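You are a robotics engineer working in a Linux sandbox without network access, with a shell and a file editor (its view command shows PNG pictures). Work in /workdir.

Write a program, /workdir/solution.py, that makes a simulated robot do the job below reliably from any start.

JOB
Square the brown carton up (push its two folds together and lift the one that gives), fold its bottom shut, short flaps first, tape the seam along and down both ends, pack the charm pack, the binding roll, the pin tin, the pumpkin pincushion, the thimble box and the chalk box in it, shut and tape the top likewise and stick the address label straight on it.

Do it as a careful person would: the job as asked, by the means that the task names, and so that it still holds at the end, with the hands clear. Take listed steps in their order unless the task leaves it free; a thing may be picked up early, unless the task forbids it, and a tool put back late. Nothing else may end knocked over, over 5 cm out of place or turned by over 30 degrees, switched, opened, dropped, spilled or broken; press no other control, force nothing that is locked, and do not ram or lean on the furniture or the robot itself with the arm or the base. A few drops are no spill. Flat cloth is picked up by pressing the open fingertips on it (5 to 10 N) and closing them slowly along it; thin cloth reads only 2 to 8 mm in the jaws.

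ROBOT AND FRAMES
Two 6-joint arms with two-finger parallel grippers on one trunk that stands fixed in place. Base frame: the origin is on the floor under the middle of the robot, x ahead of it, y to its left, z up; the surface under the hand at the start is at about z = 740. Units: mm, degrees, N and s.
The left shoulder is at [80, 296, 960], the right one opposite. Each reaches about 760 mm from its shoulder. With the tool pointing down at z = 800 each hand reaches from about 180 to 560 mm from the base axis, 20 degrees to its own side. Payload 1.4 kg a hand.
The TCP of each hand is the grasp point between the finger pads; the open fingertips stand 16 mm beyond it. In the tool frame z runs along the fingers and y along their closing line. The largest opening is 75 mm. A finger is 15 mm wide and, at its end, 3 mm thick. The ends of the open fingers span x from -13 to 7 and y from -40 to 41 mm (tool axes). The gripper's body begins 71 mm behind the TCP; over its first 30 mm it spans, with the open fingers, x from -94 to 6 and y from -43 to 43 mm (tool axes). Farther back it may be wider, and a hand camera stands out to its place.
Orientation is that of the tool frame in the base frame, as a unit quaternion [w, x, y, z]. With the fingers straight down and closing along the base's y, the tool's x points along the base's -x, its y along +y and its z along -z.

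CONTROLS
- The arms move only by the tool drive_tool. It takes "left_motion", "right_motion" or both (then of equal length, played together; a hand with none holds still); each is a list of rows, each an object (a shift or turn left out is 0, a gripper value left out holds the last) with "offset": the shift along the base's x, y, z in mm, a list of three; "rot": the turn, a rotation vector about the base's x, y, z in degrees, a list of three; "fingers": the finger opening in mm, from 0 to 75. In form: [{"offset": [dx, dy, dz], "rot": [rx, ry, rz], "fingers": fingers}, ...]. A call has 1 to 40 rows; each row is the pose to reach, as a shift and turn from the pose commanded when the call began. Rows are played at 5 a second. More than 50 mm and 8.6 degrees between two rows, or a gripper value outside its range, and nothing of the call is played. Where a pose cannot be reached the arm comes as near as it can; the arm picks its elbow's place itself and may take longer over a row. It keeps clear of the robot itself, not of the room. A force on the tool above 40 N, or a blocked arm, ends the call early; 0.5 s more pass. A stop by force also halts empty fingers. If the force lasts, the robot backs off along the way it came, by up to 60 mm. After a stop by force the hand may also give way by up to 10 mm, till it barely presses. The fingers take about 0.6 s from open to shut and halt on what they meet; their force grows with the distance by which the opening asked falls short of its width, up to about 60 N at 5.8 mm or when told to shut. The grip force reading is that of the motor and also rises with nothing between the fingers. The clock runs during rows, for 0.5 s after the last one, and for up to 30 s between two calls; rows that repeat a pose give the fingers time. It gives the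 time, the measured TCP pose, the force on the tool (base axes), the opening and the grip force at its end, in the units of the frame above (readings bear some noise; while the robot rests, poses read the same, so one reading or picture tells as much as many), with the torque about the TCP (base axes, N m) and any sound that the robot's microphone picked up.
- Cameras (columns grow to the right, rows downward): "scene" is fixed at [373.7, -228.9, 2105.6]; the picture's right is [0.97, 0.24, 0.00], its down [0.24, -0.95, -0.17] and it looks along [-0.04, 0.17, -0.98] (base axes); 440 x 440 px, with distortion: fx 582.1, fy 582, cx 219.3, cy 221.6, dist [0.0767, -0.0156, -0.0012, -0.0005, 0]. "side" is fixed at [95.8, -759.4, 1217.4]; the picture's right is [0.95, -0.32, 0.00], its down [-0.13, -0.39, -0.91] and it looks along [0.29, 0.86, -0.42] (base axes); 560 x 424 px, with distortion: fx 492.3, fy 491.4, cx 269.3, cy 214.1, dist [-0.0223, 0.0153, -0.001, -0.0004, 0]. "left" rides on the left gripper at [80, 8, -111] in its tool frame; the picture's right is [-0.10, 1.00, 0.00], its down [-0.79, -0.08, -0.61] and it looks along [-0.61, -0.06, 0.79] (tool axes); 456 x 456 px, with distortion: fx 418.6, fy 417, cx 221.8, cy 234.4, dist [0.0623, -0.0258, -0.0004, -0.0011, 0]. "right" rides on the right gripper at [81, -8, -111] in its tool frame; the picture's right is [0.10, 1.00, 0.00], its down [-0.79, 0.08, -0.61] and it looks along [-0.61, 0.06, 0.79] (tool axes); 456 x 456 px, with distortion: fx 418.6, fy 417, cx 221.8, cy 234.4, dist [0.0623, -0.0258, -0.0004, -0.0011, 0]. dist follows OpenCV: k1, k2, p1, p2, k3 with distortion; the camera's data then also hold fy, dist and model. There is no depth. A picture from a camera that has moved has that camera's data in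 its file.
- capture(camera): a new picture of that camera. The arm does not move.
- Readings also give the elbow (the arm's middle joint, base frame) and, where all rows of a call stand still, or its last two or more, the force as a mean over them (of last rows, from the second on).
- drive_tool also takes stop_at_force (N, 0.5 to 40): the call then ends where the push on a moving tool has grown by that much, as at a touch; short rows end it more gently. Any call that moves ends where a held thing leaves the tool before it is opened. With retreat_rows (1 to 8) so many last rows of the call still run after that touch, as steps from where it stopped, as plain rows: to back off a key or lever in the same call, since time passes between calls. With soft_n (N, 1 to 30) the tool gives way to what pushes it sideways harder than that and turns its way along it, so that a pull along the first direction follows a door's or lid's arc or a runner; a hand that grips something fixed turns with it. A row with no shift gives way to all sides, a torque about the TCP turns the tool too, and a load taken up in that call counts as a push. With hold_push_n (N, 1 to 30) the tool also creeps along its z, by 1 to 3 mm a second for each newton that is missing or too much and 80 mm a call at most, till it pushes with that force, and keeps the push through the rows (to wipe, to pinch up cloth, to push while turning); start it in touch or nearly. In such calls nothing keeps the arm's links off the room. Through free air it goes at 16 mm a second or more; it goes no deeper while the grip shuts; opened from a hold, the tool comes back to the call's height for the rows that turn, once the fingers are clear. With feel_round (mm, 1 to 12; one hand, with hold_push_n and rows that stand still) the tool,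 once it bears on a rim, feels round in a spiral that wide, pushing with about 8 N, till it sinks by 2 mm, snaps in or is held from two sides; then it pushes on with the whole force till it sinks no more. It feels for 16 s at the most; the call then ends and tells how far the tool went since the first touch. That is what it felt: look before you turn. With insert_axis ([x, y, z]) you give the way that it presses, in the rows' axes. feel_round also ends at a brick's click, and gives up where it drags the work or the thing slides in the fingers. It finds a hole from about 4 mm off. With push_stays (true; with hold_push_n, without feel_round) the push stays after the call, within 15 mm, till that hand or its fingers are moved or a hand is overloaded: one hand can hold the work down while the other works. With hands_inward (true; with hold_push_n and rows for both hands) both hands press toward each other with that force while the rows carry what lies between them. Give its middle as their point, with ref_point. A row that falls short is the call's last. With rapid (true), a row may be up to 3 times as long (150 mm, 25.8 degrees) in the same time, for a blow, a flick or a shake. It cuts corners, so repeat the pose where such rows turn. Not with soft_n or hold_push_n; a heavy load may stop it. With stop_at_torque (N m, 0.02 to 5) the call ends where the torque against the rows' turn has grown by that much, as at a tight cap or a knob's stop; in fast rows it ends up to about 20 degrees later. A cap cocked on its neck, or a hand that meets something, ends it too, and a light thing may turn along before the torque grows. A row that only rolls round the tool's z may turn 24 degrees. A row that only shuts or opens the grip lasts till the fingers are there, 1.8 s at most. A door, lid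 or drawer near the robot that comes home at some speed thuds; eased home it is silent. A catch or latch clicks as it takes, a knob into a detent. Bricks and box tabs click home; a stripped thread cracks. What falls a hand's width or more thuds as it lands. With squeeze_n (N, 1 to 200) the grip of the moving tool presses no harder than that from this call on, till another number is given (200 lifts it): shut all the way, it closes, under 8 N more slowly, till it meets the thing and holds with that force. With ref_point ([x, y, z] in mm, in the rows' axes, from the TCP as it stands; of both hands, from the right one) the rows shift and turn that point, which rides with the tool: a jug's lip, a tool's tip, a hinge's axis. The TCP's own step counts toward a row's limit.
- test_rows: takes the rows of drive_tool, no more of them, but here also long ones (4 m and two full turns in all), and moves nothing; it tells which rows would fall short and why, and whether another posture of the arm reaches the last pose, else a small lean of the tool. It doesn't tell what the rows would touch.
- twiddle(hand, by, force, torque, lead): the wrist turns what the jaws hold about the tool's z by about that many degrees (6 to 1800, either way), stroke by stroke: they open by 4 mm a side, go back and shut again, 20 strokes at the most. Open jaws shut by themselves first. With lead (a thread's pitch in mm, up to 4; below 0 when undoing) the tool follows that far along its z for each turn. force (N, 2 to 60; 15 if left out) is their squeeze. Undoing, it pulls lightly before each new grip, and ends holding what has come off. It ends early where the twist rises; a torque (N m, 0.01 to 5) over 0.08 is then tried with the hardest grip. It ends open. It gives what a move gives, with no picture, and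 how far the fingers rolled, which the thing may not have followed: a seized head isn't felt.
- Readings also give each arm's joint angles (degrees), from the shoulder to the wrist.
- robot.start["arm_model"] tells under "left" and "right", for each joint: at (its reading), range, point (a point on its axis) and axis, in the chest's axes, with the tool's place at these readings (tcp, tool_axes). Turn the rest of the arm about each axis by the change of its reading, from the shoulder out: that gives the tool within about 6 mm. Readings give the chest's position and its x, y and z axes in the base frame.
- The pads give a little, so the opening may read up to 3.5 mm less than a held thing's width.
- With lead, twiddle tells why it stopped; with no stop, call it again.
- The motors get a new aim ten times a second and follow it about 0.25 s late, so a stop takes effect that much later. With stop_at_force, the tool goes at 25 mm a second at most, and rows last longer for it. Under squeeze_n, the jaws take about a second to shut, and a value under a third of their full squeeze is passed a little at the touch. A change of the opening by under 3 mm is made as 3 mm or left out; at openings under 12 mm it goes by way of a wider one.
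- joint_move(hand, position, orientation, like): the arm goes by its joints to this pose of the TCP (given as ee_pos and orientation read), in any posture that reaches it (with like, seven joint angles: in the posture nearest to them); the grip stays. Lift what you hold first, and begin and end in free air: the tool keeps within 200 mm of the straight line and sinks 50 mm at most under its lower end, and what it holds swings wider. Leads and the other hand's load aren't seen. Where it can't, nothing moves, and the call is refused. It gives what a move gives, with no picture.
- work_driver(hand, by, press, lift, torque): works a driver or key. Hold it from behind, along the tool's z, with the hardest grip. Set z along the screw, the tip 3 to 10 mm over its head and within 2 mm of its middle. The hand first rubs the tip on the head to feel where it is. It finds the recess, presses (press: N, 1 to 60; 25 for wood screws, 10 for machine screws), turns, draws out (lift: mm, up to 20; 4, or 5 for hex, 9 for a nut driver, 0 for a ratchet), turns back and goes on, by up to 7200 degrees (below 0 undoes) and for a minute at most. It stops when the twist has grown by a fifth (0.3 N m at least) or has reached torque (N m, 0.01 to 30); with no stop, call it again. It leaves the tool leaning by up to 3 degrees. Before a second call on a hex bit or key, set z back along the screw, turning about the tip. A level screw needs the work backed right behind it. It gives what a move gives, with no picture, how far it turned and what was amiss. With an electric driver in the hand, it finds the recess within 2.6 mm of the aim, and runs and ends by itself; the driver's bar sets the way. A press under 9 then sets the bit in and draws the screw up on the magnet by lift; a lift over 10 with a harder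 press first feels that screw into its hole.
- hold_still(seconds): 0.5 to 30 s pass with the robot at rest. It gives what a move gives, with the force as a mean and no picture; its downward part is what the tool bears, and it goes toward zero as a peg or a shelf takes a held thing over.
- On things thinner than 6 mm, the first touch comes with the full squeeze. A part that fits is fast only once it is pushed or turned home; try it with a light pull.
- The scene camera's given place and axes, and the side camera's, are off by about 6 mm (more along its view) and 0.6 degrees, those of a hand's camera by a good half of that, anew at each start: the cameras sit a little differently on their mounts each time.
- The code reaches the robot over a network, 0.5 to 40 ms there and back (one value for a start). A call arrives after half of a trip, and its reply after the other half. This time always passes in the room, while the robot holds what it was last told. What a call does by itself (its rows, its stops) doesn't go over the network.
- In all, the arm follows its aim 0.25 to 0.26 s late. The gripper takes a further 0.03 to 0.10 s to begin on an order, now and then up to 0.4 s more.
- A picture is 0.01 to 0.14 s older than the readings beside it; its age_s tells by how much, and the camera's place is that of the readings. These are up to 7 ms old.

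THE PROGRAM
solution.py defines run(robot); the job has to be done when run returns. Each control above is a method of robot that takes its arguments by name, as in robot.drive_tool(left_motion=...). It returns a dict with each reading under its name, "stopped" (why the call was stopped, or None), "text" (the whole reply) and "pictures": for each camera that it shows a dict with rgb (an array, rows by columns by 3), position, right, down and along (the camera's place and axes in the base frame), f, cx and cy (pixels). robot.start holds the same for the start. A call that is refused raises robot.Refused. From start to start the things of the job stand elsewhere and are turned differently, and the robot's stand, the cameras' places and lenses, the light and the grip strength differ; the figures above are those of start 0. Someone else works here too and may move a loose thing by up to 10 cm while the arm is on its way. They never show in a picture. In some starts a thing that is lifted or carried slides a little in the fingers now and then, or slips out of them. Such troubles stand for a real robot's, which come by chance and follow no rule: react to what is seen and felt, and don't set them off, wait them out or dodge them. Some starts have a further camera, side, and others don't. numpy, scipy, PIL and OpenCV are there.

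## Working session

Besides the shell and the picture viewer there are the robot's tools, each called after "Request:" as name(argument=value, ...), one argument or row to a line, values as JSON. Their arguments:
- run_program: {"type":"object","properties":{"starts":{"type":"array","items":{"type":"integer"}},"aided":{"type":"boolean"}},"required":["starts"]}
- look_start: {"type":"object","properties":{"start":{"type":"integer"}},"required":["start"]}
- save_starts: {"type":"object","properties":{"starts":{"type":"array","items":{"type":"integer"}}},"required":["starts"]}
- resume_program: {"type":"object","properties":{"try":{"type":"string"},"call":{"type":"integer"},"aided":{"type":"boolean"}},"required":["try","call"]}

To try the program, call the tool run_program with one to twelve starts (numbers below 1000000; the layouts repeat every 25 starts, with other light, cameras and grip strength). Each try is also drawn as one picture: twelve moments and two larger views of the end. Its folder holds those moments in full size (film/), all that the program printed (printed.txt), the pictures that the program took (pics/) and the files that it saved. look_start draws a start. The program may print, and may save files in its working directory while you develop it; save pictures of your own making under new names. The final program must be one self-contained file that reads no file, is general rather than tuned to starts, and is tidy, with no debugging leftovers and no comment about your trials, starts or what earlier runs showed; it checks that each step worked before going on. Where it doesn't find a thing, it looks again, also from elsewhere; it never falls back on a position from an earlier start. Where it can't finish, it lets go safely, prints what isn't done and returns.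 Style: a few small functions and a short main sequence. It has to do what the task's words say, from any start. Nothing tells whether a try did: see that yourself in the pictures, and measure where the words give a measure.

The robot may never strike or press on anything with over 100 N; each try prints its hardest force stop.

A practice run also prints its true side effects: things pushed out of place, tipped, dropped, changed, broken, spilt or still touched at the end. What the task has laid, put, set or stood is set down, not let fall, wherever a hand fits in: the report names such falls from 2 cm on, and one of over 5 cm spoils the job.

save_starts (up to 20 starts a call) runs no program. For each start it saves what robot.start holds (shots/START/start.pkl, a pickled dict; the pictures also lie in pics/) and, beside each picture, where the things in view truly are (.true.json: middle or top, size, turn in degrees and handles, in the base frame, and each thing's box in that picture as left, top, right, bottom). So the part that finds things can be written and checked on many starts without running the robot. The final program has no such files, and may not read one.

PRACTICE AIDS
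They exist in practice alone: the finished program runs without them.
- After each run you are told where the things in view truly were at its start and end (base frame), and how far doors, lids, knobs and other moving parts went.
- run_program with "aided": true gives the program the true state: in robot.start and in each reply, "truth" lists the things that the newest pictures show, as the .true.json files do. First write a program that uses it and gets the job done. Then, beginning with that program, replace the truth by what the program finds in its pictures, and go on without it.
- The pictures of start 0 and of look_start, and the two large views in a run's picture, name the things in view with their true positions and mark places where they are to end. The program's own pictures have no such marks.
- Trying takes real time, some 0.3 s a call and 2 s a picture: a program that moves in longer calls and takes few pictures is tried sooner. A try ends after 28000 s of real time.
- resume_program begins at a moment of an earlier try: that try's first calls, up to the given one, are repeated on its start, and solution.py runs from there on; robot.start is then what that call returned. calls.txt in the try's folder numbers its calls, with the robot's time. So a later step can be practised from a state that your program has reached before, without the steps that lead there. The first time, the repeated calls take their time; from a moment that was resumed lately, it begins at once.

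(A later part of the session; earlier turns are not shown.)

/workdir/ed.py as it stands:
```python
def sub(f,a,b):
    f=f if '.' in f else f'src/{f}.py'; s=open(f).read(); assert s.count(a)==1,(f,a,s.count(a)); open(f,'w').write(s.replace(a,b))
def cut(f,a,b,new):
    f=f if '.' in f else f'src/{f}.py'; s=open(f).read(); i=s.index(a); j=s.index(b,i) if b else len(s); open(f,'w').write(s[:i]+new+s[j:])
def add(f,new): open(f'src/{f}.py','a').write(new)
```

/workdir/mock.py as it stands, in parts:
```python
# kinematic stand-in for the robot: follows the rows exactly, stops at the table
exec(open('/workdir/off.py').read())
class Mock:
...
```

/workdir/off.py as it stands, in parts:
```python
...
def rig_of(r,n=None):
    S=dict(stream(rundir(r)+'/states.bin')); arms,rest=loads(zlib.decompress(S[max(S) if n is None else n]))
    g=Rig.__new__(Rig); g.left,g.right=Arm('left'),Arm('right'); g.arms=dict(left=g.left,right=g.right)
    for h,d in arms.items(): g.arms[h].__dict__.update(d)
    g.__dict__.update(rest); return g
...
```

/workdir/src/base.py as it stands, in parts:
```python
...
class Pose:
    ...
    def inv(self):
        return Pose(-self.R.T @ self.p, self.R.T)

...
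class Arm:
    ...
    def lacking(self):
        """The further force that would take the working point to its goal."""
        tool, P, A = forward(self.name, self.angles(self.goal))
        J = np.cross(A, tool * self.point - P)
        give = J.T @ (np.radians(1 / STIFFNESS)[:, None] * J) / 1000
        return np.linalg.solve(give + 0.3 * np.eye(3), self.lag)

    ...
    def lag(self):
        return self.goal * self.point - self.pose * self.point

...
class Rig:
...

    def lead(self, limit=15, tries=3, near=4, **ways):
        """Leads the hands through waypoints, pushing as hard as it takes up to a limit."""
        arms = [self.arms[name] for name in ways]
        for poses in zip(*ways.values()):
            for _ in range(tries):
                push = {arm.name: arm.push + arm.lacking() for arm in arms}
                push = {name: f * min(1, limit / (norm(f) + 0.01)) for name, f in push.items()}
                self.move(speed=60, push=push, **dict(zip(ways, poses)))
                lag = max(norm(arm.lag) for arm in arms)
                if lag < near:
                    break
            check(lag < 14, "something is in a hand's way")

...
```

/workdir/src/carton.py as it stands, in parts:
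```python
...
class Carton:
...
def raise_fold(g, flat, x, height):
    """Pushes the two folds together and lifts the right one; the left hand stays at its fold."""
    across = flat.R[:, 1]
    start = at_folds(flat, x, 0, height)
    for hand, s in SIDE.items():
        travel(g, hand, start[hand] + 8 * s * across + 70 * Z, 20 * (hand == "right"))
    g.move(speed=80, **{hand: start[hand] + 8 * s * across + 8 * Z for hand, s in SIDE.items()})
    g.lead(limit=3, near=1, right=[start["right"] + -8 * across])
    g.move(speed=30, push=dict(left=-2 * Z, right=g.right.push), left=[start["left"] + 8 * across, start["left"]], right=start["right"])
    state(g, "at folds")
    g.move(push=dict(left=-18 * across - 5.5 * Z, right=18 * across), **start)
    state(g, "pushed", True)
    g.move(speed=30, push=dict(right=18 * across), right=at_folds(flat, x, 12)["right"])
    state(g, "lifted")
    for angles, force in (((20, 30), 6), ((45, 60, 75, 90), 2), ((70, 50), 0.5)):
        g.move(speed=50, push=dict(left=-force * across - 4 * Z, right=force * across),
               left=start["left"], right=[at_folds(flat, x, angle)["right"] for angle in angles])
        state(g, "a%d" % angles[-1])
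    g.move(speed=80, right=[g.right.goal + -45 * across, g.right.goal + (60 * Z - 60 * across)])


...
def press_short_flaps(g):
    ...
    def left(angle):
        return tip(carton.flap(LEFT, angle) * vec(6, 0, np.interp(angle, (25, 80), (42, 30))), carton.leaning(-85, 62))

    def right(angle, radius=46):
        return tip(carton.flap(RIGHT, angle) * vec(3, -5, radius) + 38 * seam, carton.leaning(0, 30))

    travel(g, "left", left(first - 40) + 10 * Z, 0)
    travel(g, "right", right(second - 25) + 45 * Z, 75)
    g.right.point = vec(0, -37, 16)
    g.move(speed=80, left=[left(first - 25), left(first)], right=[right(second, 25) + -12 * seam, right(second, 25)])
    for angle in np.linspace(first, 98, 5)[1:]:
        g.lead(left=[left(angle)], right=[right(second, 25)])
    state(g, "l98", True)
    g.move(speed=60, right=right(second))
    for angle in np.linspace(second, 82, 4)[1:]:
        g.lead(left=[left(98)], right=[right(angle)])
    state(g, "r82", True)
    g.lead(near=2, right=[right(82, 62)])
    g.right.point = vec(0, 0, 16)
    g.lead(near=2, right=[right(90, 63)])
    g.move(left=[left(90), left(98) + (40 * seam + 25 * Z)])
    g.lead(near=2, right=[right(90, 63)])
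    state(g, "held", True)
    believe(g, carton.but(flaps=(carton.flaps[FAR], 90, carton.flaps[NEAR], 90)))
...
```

Request:
resume_program(
  try="063_start2",
  call=233,
  aided=true,
)

```text
start 2: the program ran to its end; ended at 484 s after 12 calls; force stops 0; side effects: order carton left bottom is still touched; order carton right bottom is still touched; picture: runs/064_start2/film.png
truly, at the start (base frame, mm): brown carton middle [498.0, -199.0, 742.0], turned -112.0 degrees; charm pack middle [481.0, -40.0, 752.0], turned -3.0 degrees; brown carton inside top [457.0, -182.0, 813.0], turned -112.0 degrees; binding roll middle [403.0, 49.0, 759.0], turned 14.0 degrees; pin tin middle [510.0, 64.0, 750.0], turned 35.0 degrees; pumpkin pincushion middle [529.0, 160.0, 756.0], turned -86.0 degrees; thimble box middle [636.0, -56.0, 756.0], turned -116.0 degrees; chalk box middle [632.0, 58.0, 750.0], turned -110.0 degrees; address label middle [722.0, 67.0, 815.0], turned -95.0 degrees; brown carton front bottom flap middle [418.0, -166.0, 742.0], turned to 0.0 degrees (shut 90.0, open 0.0); brown carton left bottom flap middle [433.0, -140.0, 748.0], turned to 0.0 degrees (shut 90.0, open 0.0); brown carton back bottom flap middle [366.0, -296.0, 751.0], turned to 0.0 degrees (shut 90.0, open 0.0); brown carton right bottom flap middle [358.0, -326.0, 744.0], turned to -0.0 degrees (shut 90.0, open 0.0); brown carton left wall middle [510.0, -171.0, 748.0], turned to 2.0 degrees (shut 90.0, open 0.0); brown carton back wall middle [446.0, -328.0, 751.0], turned to 178.0 degrees (shut 90.0, open 0.0); brown carton left top flap middle [586.0, -202.0, 748.0], turned to 0.0 degrees (shut 90.0, open 0.0)
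truly, at the end (base frame, mm): brown carton middle [349.0, -198.0, 861.0], turned -65.0 degrees; charm pack middle [421.0, 168.0, 752.0], turned -1.0 degrees; binding roll middle [403.0, 49.0, 759.0], turned 14.0 degrees; pin tin middle [510.0, 64.0, 750.0], turned 35.0 degrees; pumpkin pincushion middle [529.0, 160.0, 756.0], turned -86.0 degrees; thimble box middle [636.0, -56.0, 756.0], turned -116.0 degrees; chalk box middle [632.0, 58.0, 750.0], turned -110.0 degrees; address label middle [722.0, 67.0, 815.0], turned -95.0 degrees; brown carton left bottom flap middle [385.0, -111.0, 925.0], turned to 61.5 degrees (shut 90.0, open 0.0); brown carton right bottom flap middle [451.0, -244.0, 935.0], turned to 42.2 degrees (shut 90.0, open 0.0); brown carton left wall middle [375.0, -81.0, 861.0], turned to 85.0 degrees (shut 90.0, open 0.0); brown carton front bottom flap middle [347.0, -199.0, 948.0], turned to -4.0 degrees (shut 90.0, open 0.0); brown carton back bottom flap middle [485.0, -149.0, 948.0], turned to -1.5 degrees (shut 90.0, open 0.0); brown carton right wall middle [459.0, -266.0, 861.0], turned to 85.0 degrees (shut 90.0, open 0.0); brown carton back wall middle [484.0, -149.0, 861.0], turned to 95.0 degrees (shut 90.0, open 0.0); brown carton left top flap middle [375.0, -82.0, 779.0], turned to 1.3 degrees (shut 90.0, open 0.0)
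truly, parts that move: brown carton front bottom flap turns from 90 (shut) to 0 (open) degrees: 0 at the start, -4.2 to 0.2 on the way, -4 at the end; brown carton left bottom flap turns from 90 (shut) to 0 (open) degrees: 0 at the start, -0.2 to 61.5 on the way, 61.5 at the end; brown carton back bottom flap turns from 90 (shut) to 0 (open) degrees: 0 at the start, -1.5 to 0 on the way, -1.5 at the end; brown carton right bottom flap turns from 90 (shut) to 0 (open) degrees: -0 at the start, -0 to 42.2 on the way, 42.2 at the end; brown carton left wall turns from 90 (shut) to 0 (open) degrees: 2 at the start, 2 to 85 on the way, 85 at the end; brown carton back wall turns from 90 (shut) to 0 (open) degrees: 178 at the start, 95 to 178 on the way, 95 at the end; brown carton left top flap turns from 90 (shut) to 0 (open) degrees: 0 at the start, 0 to 1.4 on the way, 1.3 at the end; brown carton right wall turns from 90 (shut) to 0 (open) degrees: 80.4 at the start, 80.4 to 85 on the way, 85 at the end
```

```bash
cd /workdir && ./lg
```

```text
== runs/064_start2/
FAILED something is in a hand's way
END 245
```

```bash
cd /workdir && cat > st <<'E'
#!/usr/bin/env python3
# st RUN from to [step]: working points, lags, pushes and forces in the rim frame
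exec(open('/workdir/off.py').read())
a=sys.argv
for n in range(int(a[2]),int(a[3])+1,int((a+[1])[4])):
    g=rig_of(a[1],n); r=g.carton.rim
    print(n,' | '.join(re.sub(r'\[ ','[',re.sub(' +',' ','%s e%s P%s F%s w%d'%(*[np.round(v).astype(int) for v in(r.inv()*(m.pose*m.point),-m.lag@r.R,m.push@r.R,m.force@r.R)],m.width))) for m in g.arms.values() if not m.idle))
E
chmod +x st; ./st 064_2 237 244; ./crop '*side*' 130 60 260 260 2 1 1
```

```text
237 [0 96 38] e[1 3 1] P[0 0 0] F[1 2 0] w0 | [-4 -92 21] e[0 -1 2] P[0 0 0] F[0 0 1] w74
238 [-1 84 33] e[2 2 3] P[0 -2 -1] F[-1 2 1] w0 | [-2 -94 21] e[1 -3 1] P[0 0 -1] F[3 -2 2] w74
239 [-1 73 31] e[3 -3 11] P[0 -4 -2] F[0 5 3] w0 | [-3 -98 21] e[1 -6 2] P[0 1 -1] F[0 -1 0] w74
240 [-1 71 30] e[2 -4 11] P[0 -6 -4] F[-1 7 5] w0 | [-2 -97 21] e[1 -6 2] P[0 2 0] F[0 -3 0] w74
241 [-2 70 30] e[1 -6 11] P[0 -6 -6] F[-1 8 5] w0 | [-2 -95 21] e[2 -4 2] P[0 3 0] F[-2 -3 1] w75
242 [-2 66 27] e[2 -8 19] P[0 -6 -7] F[0 5 9] w0 | [-2 -95 21] e[1 -4 1] P[0 3 0] F[-1 -3 2] w75
243 [-2 65 26] e[2 -8 18] P[0 -7 -9] F[1 5 10] w0 | [-3 -95 20] e[1 -4 1] P[-1 4 0] F[0 -4 2] w75
244 [-2 63 24] e[2 -10 16] P[0 -7 -11] F[1 2 9] w0 | [-5 -93 21] e[-2 -1 1] P[-1 5 0] F[4 -5 2] w75Traceback (most recent call last):
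  File "/workdir/./crop", line 11, in <module>
    cv2.imwrite('v/a.png',np.vstack([np.hstack(o[i:i+c]) for i in range(0,len(o),c)]))
                          ~~~~~~~~~^^^^^^^^^^^^^^^^^^^^^^^^^^^^^^^^^^^^^^^^^^^^^^^^^^
    return _nx.concatenate(arrs, 0, dtype=dtype, casting=casting)
           ~~~~~~~~~~~~~~~^^^^^^^^^^^^^^^^^^^^^^^^^^^^^^^^^^^^^^^
ValueError: need at least one array to concatenate
```

View /workdir/v/a.png

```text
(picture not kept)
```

```bash
cd /workdir && python3 - <<'E'
from ed import *
sub('base','def lead(self, limit=15, tries=3, near=4, **ways)','def lead(self, limit=22, tries=6, near=5, **ways)')
sub('base','arm.push + arm.lacking()','arm.push + 1.5 * arm.lacking()')
s=open('src/carton.py').read().replace('right(second, 25)','right(second, 12)').replace('(42, 30))), carton','(42, 33))), carton').replace('left(98)','left(96)').replace('first, 98, 5','first, 96, 5').replace('g.lead(limit=3, near=1,','g.lead(limit=3, tries=2, near=1.5,'); open('src/carton.py','w').write(s)
sub('crop',"else 1\n","else 0\n")
E
exp/go 'press_short_flaps(g); fold_long_flaps(g); track(g, g.carton.but(skew=0, flaps=(36, 85, 45, 85))); log("FOLDED",DEV.n); tape(g)' @063_2:233
```

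```text
runs/063_start2Traceback (most recent call last):
  File "<stdin>", line 5, in <module>
  File "/workdir/ed.py", line 2, in sub
    f=f if '.' in f else f'src/{f}.py'; s=open(f).read(); assert s.count(a)==1,(f,a,s.count(a)); open(f,'w').write(s.replace(a,b))
                                          ~~~~^^^
FileNotFoundError: [Errno 2] No such file or directory: 'src/crop.py'
```

Request:
resume_program(
  try="063_start2",
  call=233,
  aided=true,
)

```text
start 2: the program ran to its end; ended at 525 s after 41 calls; force stops 0; side effects: order carton right is still touched; order carton back bottom is still touched; picture: runs/065_start2/film.png
truly, at the start (base frame, mm): brown carton middle [498.0, -199.0, 742.0], turned -112.0 degrees; charm pack middle [481.0, -40.0, 752.0], turned -3.0 degrees; brown carton inside top [457.0, -182.0, 813.0], turned -112.0 degrees; binding roll middle [403.0, 49.0, 759.0], turned 14.0 degrees; pin tin middle [510.0, 64.0, 750.0], turned 35.0 degrees; pumpkin pincushion middle [529.0, 160.0, 756.0], turned -86.0 degrees; thimble box middle [636.0, -56.0, 756.0], turned -116.0 degrees; chalk box middle [632.0, 58.0, 750.0], turned -110.0 degrees; address label middle [722.0, 67.0, 815.0], turned -95.0 degrees; brown carton front bottom flap middle [418.0, -166.0, 742.0], turned to 0.0 degrees (shut 90.0, open 0.0); brown carton left bottom flap middle [433.0, -140.0, 748.0], turned to 0.0 degrees (shut 90.0, open 0.0); brown carton back bottom flap middle [366.0, -296.0, 751.0], turned to 0.0 degrees (shut 90.0, open 0.0); brown carton right bottom flap middle [358.0, -326.0, 744.0], turned to -0.0 degrees (shut 90.0, open 0.0); brown carton left wall middle [510.0, -171.0, 748.0], turned to 2.0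 degrees (shut 90.0, open 0.0); brown carton back wall middle [446.0, -328.0, 751.0], turned to 178.0 degrees (shut 90.0, open 0.0); brown carton left top flap middle [586.0, -202.0, 748.0], turned to 0.0 degrees (shut 90.0, open 0.0)
truly, at the end (base frame, mm): brown carton middle [297.0, -151.0, 859.0], turned -61.0 degrees; charm pack middle [421.0, 168.0, 752.0], turned -1.0 degrees; binding roll middle [403.0, 50.0, 759.0], turned 16.0 degrees; pin tin middle [510.0, 64.0, 750.0], turned 35.0 degrees; pumpkin pincushion middle [529.0, 160.0, 756.0], turned -86.0 degrees; thimble box middle [636.0, -56.0, 756.0], turned -116.0 degrees; chalk box middle [632.0, 58.0, 750.0], turned -110.0 degrees; address label middle [722.0, 67.0, 815.0], turned -95.0 degrees; brown carton back bottom flap middle [416.0, -93.0, 960.0], turned to 1.8 degrees (shut 90.0, open 0.0); brown carton right bottom flap middle [398.0, -202.0, 946.0], turned to 20.3 degrees (shut 90.0, open 0.0); brown carton right wall middle [411.0, -209.0, 867.0], turned to 86.5 degrees (shut 90.0, open 0.0); brown carton back wall middle [425.0, -88.0, 874.0], turned to 93.5 degrees (shut 90.0, open 0.0); brown carton left bottom flap middle [320.0, -64.0, 926.0], turned to 68.7 degrees (shut 90.0, open 0.0); brown carton front bottom flap middle [288.0, -156.0, 945.0], turned to -1.5 degrees (shut 90.0, open 0.0); brown carton left wall middle [311.0, -31.0, 867.0], turned to 86.5 degrees (shut 90.0, open 0.0); brown carton back top flap middle [433.0, -84.0, 788.0], turned to 0.5 degrees (shut 90.0, open 0.0)
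truly, parts that move: brown carton front bottom flap turns from 90 (shut) to 0 (open) degrees: 0 at the start, -6 to 0 on the way, -1.5 at the end; brown carton left bottom flap turns from 90 (shut) to 0 (open) degrees: 0 at the start, 0 to 131.1 on the way, 68.7 at the end; brown carton back bottom flap turns from 90 (shut) to 0 (open) degrees: 0 at the start, -1.5 to 1.8 on the way, 1.8 at the end; brown carton right bottom flap turns from 90 (shut) to 0 (open) degrees: -0 at the start, -0 to 43.4 on the way, 20.3 at the end; brown carton left wall turns from 90 (shut) to 0 (open) degrees: 2 at the start, 2 to 87.2 on the way, 86.5 at the end; brown carton back wall turns from 90 (shut) to 0 (open) degrees: 178 at the start, 92.8 to 178 on the way, 93.5 at the end; brown carton left top flap turns from 90 (shut) to 0 (open) degrees: 0 at the start, 0 to 1.3 on the way, 1.3 at the end; brown carton right wall turns from 90 (shut) to 0 (open) degrees: 83.3 at the start, 82.7 to 87.2 on the way, 86.5 at the end
```

```bash
cd /workdir && ./lg
```

```text
== runs/065_start2/
#252 l98 l [370 -108 915] e[0 2 4] F[-3 2 1] w0 | r [441 -259 919] e[-1 1 -1] F[-1 0 -1] w75 carton[334 -137 862] y-65 t90 BB=-1 BW=92 FB=-1 LB=87 LW=87 RB=18 RW=87
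#258 r82 l [370 -110 909] e[0 0 -2] F[1 0 1] w0 | r [429 -220 917] e[0 0 0] F[0 0 0] w75 carton[334 -138 861] y-64 t90 LB=92
#268 held l [355 -79 940] e[2 -5 5] F[1 -1 0] w0 | r [408 -171 911] e[0 -1 0] F[1 0 1] w75 carton[324 -119 862] y-66 t90 BW=93 LB=70 LW=86 RB=20 RW=86
#271 flap l [443 -80 961] e[1 3 1] F[0 1 0] w3 | r [408 -171 911] e[0 -1 0] F[1 1 0] w75 
#273 far42 l [416 -104 977] e[3 -6 30] F[-2 5 10] w19 | r [407 -174 911] e[-1 -4 0] F[0 -1 -1] w75 carton[297 -151 859] y-61 t84 LB=68
FAILED the long flap jams on the short ones
END 274
```

```bash
cd /workdir && wc -l src/*.py
```

```text
  326 src/base.py
  360 src/carton.py
   62 src/dev.py
   52 src/dev0.py
  130 src/goods.py
  206 src/plan.py
  247 src/sight.py
  137 src/tape.py
  215 src/things.py
 1735 total
```

```bash
cd /workdir && cat src/base.py
```

```text
import contextlib
import dataclasses
import functools
import itertools
import math
import re

import cv2
import numpy as np
from scipy.spatial.distance import cdist
from scipy.spatial.transform import Rotation

TABLE = 740.0
X, Y, Z = np.eye(3)
SIDE = {"left": 1.0, "right": -1.0}
OTHER = {"left": "right", "right": "left"}
LIMITS = np.array([[-148, 173], [-88, 118], [20, 175], [-88, 88], [2, 178], [-118, 118]], float)
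SAG = np.array([0, 0.055, 0.07, 0.3, 0.9, 0])  # degrees for each N m at a joint
PLAY = 0.1  # degrees of slack either way in the first joint
FRICTION = np.array([0.3, 0.7, 0.7, 0.07, 0.03, 0.03])  # N m
STIFFNESS = np.radians([80, 80, 80, 10, 10, 10])  # N m for each degree that a motor trails its aim


class Failed(Exception):
    """A step could not be done."""


def check(condition, trouble):
    if not condition:
        raise Failed(trouble)


# ---------------------------------------------------------------- geometry

def vec(*a):
    return np.array(a, float)


def norm(v):
    return float(np.linalg.norm(v))


def unit(v):
    return np.asarray(v, float) / norm(v)


def wrap(deg, period=360.0):
    return (deg + period / 2) % period - period / 2


def cos(deg):
    return np.cos(np.radians(deg))


def sin(deg):
    return np.sin(np.radians(deg))


def heading(v):
    return math.degrees(math.atan2(v[1], v[0]))


def rotmat(v):
    return cv2.Rodrigues(np.radians(np.asarray(v, float)))[0]


def rotvec(R):
    return np.degrees(Rotation.from_matrix(R).as_rotvec())


class Pose:
    """A place and an orientation; pose * pose chains them and pose * points moves points."""

    def __init__(self, p=(0, 0, 0), R=None):
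        self.p = np.array(p, float)
        self.R = np.eye(3) if R is None else R

    def __mul__(self, other):
        if isinstance(other, Pose):
            return Pose(self.p + self.R @ other.p, self.R @ other.R)
        return np.asarray(other, float) @ self.R.T + self.p

    def __add__(self, shift):
        return Pose(self.p + shift, self.R)

    def inv(self):
        return Pose(-self.R.T @ self.p, self.R.T)

    def toward(self, other, share):
        return Pose(self.p + share * (other.p - self.p), rotmat(share * rotvec(other.R @ self.R.T)) @ self.R)

    def gap(self, other):
        """Millimetres and degrees to another pose."""
        return norm(other.p - self.p), norm(rotvec(other.R @ self.R.T))


def axes(along, camera_side):
    """Tool axes with the fingers along one direction and the camera toward another."""
    z = unit(along)
    x = unit(camera_side - z * np.dot(camera_side, z))
    return np.column_stack([x, np.cross(z, x), z])


DOWN = axes(-Z, -X)


# ---------------------------------------------------------------- arm model

def shoulder(hand):
    return vec(60, 300 * SIDE[hand], 960)


def joints(hand, pose):
    """Joint angles for a pose, and by how many degrees they keep inside their ranges."""
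    s, R = SIDE[hand], pose.R
    w = pose.p - 166.3 * R[:, 2] - 44.0 * R[:, 0] - shoulder(hand)
    az = math.atan2(w[1], w[0])
    c, n = math.cos(az), math.sin(az)
    A = np.array([[c, n, 0], [-n, c, 0], [0, 0, 1]]) @ R
    yaw = math.asin(max(-1.0, min(1.0, A[1, 2])))
    pitch = math.atan2(-A[2, 2], A[0, 2])
    roll = math.atan2(A[1, 0], A[1, 1])
    r = math.hypot(w[0], w[1]) - 20 - 74 * math.cos(pitch)
    h = w[2] + 74 * math.sin(pitch)
    reach = math.hypot(r, h)
    d = min(max(reach, 20.0), 516.0)
    lift = math.atan2(r, h) - math.acos((264 ** 2 + d * d - 252.24 ** 2) / (528 * d))
    elbow = math.pi - math.acos((264 ** 2 + 252.24 ** 2 - d * d) / (528 * 252.24)) + 0.24017
    q = np.degrees([-s * az, lift, elbow, pitch + math.pi / 2 - lift - elbow,
                    math.pi / 2 + s * yaw, -s * roll])
    return q, min((q - LIMITS[:, 0]).min(), (LIMITS[:, 1] - q).min(), 515 - reach)


def forward(hand, q):
    """The tool's pose at these joint angles, and each joint's point and axis."""
    s = SIDE[hand]
    links = ((shoulder(hand), -s * Z, q[0]), (20 * X, Y, q[1]), (264 * Z, Y, q[2] - 90),
             (vec(245, 0, 60), Y, q[3]), (74 * X, s * Z, q[4] - 90), (0 * X, -s * X, q[5]))
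    p, R, points, hinges = np.zeros(3), np.eye(3), [], []
    for shift, axis, angle in links:
        p = p + R @ shift
        points.append(p)
        hinges.append(R @ axis)
        R = R @ rotmat(axis * angle)
    tool = Pose(p + R @ vec(166.3, 0, -44), R @ np.column_stack([-Z, Y, X]))
    return tool, np.array(points), np.array(hinges)


def sag(hand, q):
    """How far each joint gives under the arm's own weight."""
    tool, P, A = forward(hand, q)
    centres = np.array([(P[1] + P[2]) / 2, (P[2] + P[3]) / 2, P[4], P[4] + 20 * tool.R[:, 2], P[4] + 80 * tool.R[:, 2]])
    weights = vec(1.3, 0.9, 0.45, 0.35, 0.6) * 9.81e-3
    moments = np.array([weights[max(j - 1, 0):] @ (centres[max(j - 1, 0):] - P[j]) for j in range(6)])
    return SAG * (moments[:, 0] * A[:, 1] - moments[:, 1] * A[:, 0])


def subdivide(hands, a, b):
    """Even steps between two sets of joint angles, each short enough for one row."""
    count, haste = 0.5, 2
    while haste > 1:
        count = math.ceil(count * haste)
        steps = np.linspace(a, b, count + 1)
        ways = [[forward(hand, q[k])[0] for q in steps] for k, hand in enumerate(hands)]
        haste = np.max([p.gap(q) / vec(44, 7.6) for way in ways for p, q in zip(way, way[1:])])
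    return steps[1:]


class Arm:
    """One arm, with the errors between what its motors read and where it truly is."""

    def __init__(self, name):
        self.name = name
        self.motors = np.zeros(6)
        self.errors = np.zeros(15)  # joint offsets, base shift, camera shift, camera turn
        self.push = np.zeros(3)  # the force that the tool is to exert
        self.point = vec(0, 0, 16)  # where on the tool it does so
        self.load = (0.0, np.zeros(3))  # the weight carried, and where on the tool
        self.held = np.zeros((0, 4))  # balls that fill what is carried, in tool axes
        self.idle = True  # whether it may be sent out of the other arm's way
        self.astray = False  # whether a stop has left its aim known only roughly

    def true(self, q):
        return forward(self.name, q + self.errors[:6] + sag(self.name, q))[0] + self.errors[6:9]

    def angles(self, pose):
        q = joints(self.name, pose + -self.errors[6:9])[0] - self.errors[:6]
        return q - sag(self.name, q)

    def command(self, pose, push):
        """The motor angles to aim at for the soft arm to stand at a pose while it pushes."""
        q = self.angles(pose)
        tool, P, A = forward(self.name, q)
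        moments = np.cross(tool * self.point - P, push) + np.cross(tool * self.load[1] - P, Z * self.load[0])
        torques = (moments * A).sum(1) / 1000
        return np.clip(q + torques / STIFFNESS + torques * SAG, *LIMITS.T)

    def lacking(self):
        """The further force that would take the working point to its goal."""
        tool, P, A = forward(self.name, self.angles(self.goal))
        J = np.cross(A, tool * self.point - P)
        give = J.T @ (np.radians(1 / STIFFNESS)[:, None] * J) / 1000
        return np.linalg.solve(give + 0.3 * np.eye(3), self.lag)

    @property
    def lag(self):
        return self.goal * self.point - self.pose * self.point

    def margin(self, pose):
        q, room = joints(self.name, pose + -self.errors[6:9])
        q = q - self.errors[:6]
        return min(room, (q - LIMITS[:, 0]).min(), (LIMITS[:, 1] - q).min(), (q[2] - 35) / 2)

    def update(self, reply):
        w, x, y, z = reply[self.name + "_orientation"]
        self.read = Pose(reply[self.name + "_ee_pos"], Rotation.from_quat([x, y, z, w]).as_matrix())
        q = joints(self.name, self.read)[0]
        self.motors = vec(np.clip(self.motors[0], q[0] - PLAY, q[0] + PLAY), *q[1:])
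        self.force = np.array(reply[self.name + "_wrist_force"])
        self.width = reply[self.name + "_gripper_width"]

    @property
    def q(self):
        """The joint angles, less what the joints give under the tool's push."""
        torques = STIFFNESS * (joints(self.name, self.aim)[0] - self.motors)
        return self.motors - SAG * (torques - np.clip(torques, -FRICTION, FRICTION))

    @property
    def pose(self):
        return self.true(self.q)


class Rig:
    """The robot, driven in true poses."""

    def __init__(self, robot):
        self.robot = robot
        self.left, self.right = Arm("left"), Arm("right")
        self.arms = {"left": self.left, "right": self.right}
        self.errors = np.zeros(6)  # shift and turn of the scene camera
        self.things = {}  # the blocks that each known thing fills
        self.frames = {}  # where each was last seen
        self.carton = None
        self.spot = None  # the frame on the table in which the carton is worked on
        self.table = None  # a map of the table
        self.note(robot.start)
        for arm in self.arms.values():
            arm.aim = arm.read
            arm.goal = arm.pose

    def blocks(self, *but):
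        return [b for name, blocks in self.things.items() if name not in but for b in blocks]

    def note(self, reply):
        self.reply = reply
        for arm in self.arms.values():
            arm.update(reply)

    def play(self, tracks, fingers=None, **options):
        """Plays a list of (pose, push) for each hand, easing in and out."""
        arms = [self.arms[name] for name in tracks]
        stations = [[joints(arm.name, arm.aim)[0]] + [arm.command(*row) for row in tracks[arm.name]] for arm in arms]
        stations = np.array(stations).swapaxes(0, 1)
        for arm in arms:
            arm.idle = False
        steps = [stations[0]] + [q for a, b in zip(stations, stations[1:]) for q in subdivide(list(tracks), a, b)]
        for first in range(0, len(steps) - 1, 38):
            q = np.pad(steps[first:first + 39], ((1, 2), (0, 0), (0, 0)), "edge")
            aims = [[forward(name, a)[0] for a in (q[:-2, k] + q[1:-1, k] + q[2:, k]) / 3] for k, name in enumerate(tracks)]
            for arm, poses in zip(arms, aims):
                rows = [{"offset": (a.p - arm.aim.p).tolist(), "rot": rotvec(a.R @ arm.aim.R.T).tolist()} for a in poses]
                if fingers and arm.name in fingers:
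                    rows[0]["fingers"] = float(fingers[arm.name])
                options[arm.name + "_motion"] = rows
            self.note(self.robot.drive_tool(**options))
            if self.reply["stopped"] or "as far as the arm can" in self.reply["text"]:
                for arm in arms:
                    arm.aim, arm.astray = arm.read, True
                    arm.goal, arm.push = arm.pose, np.zeros(3)
                raise Failed("an arm was stopped")
            for arm, poses in zip(arms, aims):
                arm.aim, (arm.goal, arm.push) = poses[-1], tracks[arm.name][-1]

    def settle(self, arm):
        """Tells an arm in free air its aim outright, so that rows count from a known pose again."""
        x, y, z, w = Rotation.from_matrix(arm.aim.R).as_quat()
        with contextlib.suppress(self.robot.Refused):
            self.note(self.robot.joint_move(hand=arm.name, position=arm.aim.p.tolist(), orientation=[w, x, y, z]))
            arm.astray = False

    def move(self, speed=150, spin=36, fingers=None, push=None, rest=0, **goals):
        """Moves the hands in straight lines through their waypoints, in step; a new push builds up on the first leg."""
        ways = {name: goals.pop(name) for name in SIDE if name in goals}
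        ways = {name: [self.arms[name].goal] + (w if isinstance(w, list) else [w]) for name, w in ways.items()}
        pushes = {name: (self.arms[name].push, (push or {}).get(name, np.zeros(3))) for name in ways}
        tracks = {name: [] for name in ways}
        for k in range(1, max(map(len, ways.values()))):
            legs = {name: (w[min(k - 1, len(w) - 1)], w[min(k, len(w) - 1)]) for name, w in ways.items()}
            far, angle = np.max([a.gap(b) for a, b in legs.values()], axis=0)
            change = max(norm(b - a) for a, b in pushes.values()) if k == 1 else 0
            rows = max(1, math.ceil(5 * max(far / speed, angle / spin) + change / 4 - 0.01))
            for name, (a, b) in legs.items():
                old, new = pushes[name]
                tracks[name] += [(a.toward(b, s), new if k > 1 else old + s * (new - old)) for s in np.arange(1, rows + 1) / rows]
        self.play({name: t + t[-1:] * rest for name, t in tracks.items()}, fingers, **goals)

    def lead(self, limit=22, tries=6, near=5, **ways):
        """Leads the hands through waypoints, pushing as hard as it takes up to a limit."""
        arms = [self.arms[name] for name in ways]
        for poses in zip(*ways.values()):
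            for _ in range(tries):
                push = {arm.name: arm.push + 1.5 * arm.lacking() for arm in arms}
                push = {name: f * min(1, limit / (norm(f) + 0.01)) for name, f in push.items()}
                self.move(speed=60, push=push, **dict(zip(ways, poses)))
                lag = max(norm(arm.lag) for arm in arms)
                if lag < near:
                    break
            check(lag < 14, "something is in a hand's way")

    def relax(self):
        """Ends the pushes of both hands where they stand."""
        self.move(**{name: arm.pose for name, arm in self.arms.items() if not arm.idle})

    def grip(self, rows=2, squeeze=None, **widths):
        options = {} if squeeze is None else {"squeeze_n": squeeze}
        self.play({name: [(self.arms[name].goal, self.arms[name].push)] * rows for name in widths}, widths, **options)
```

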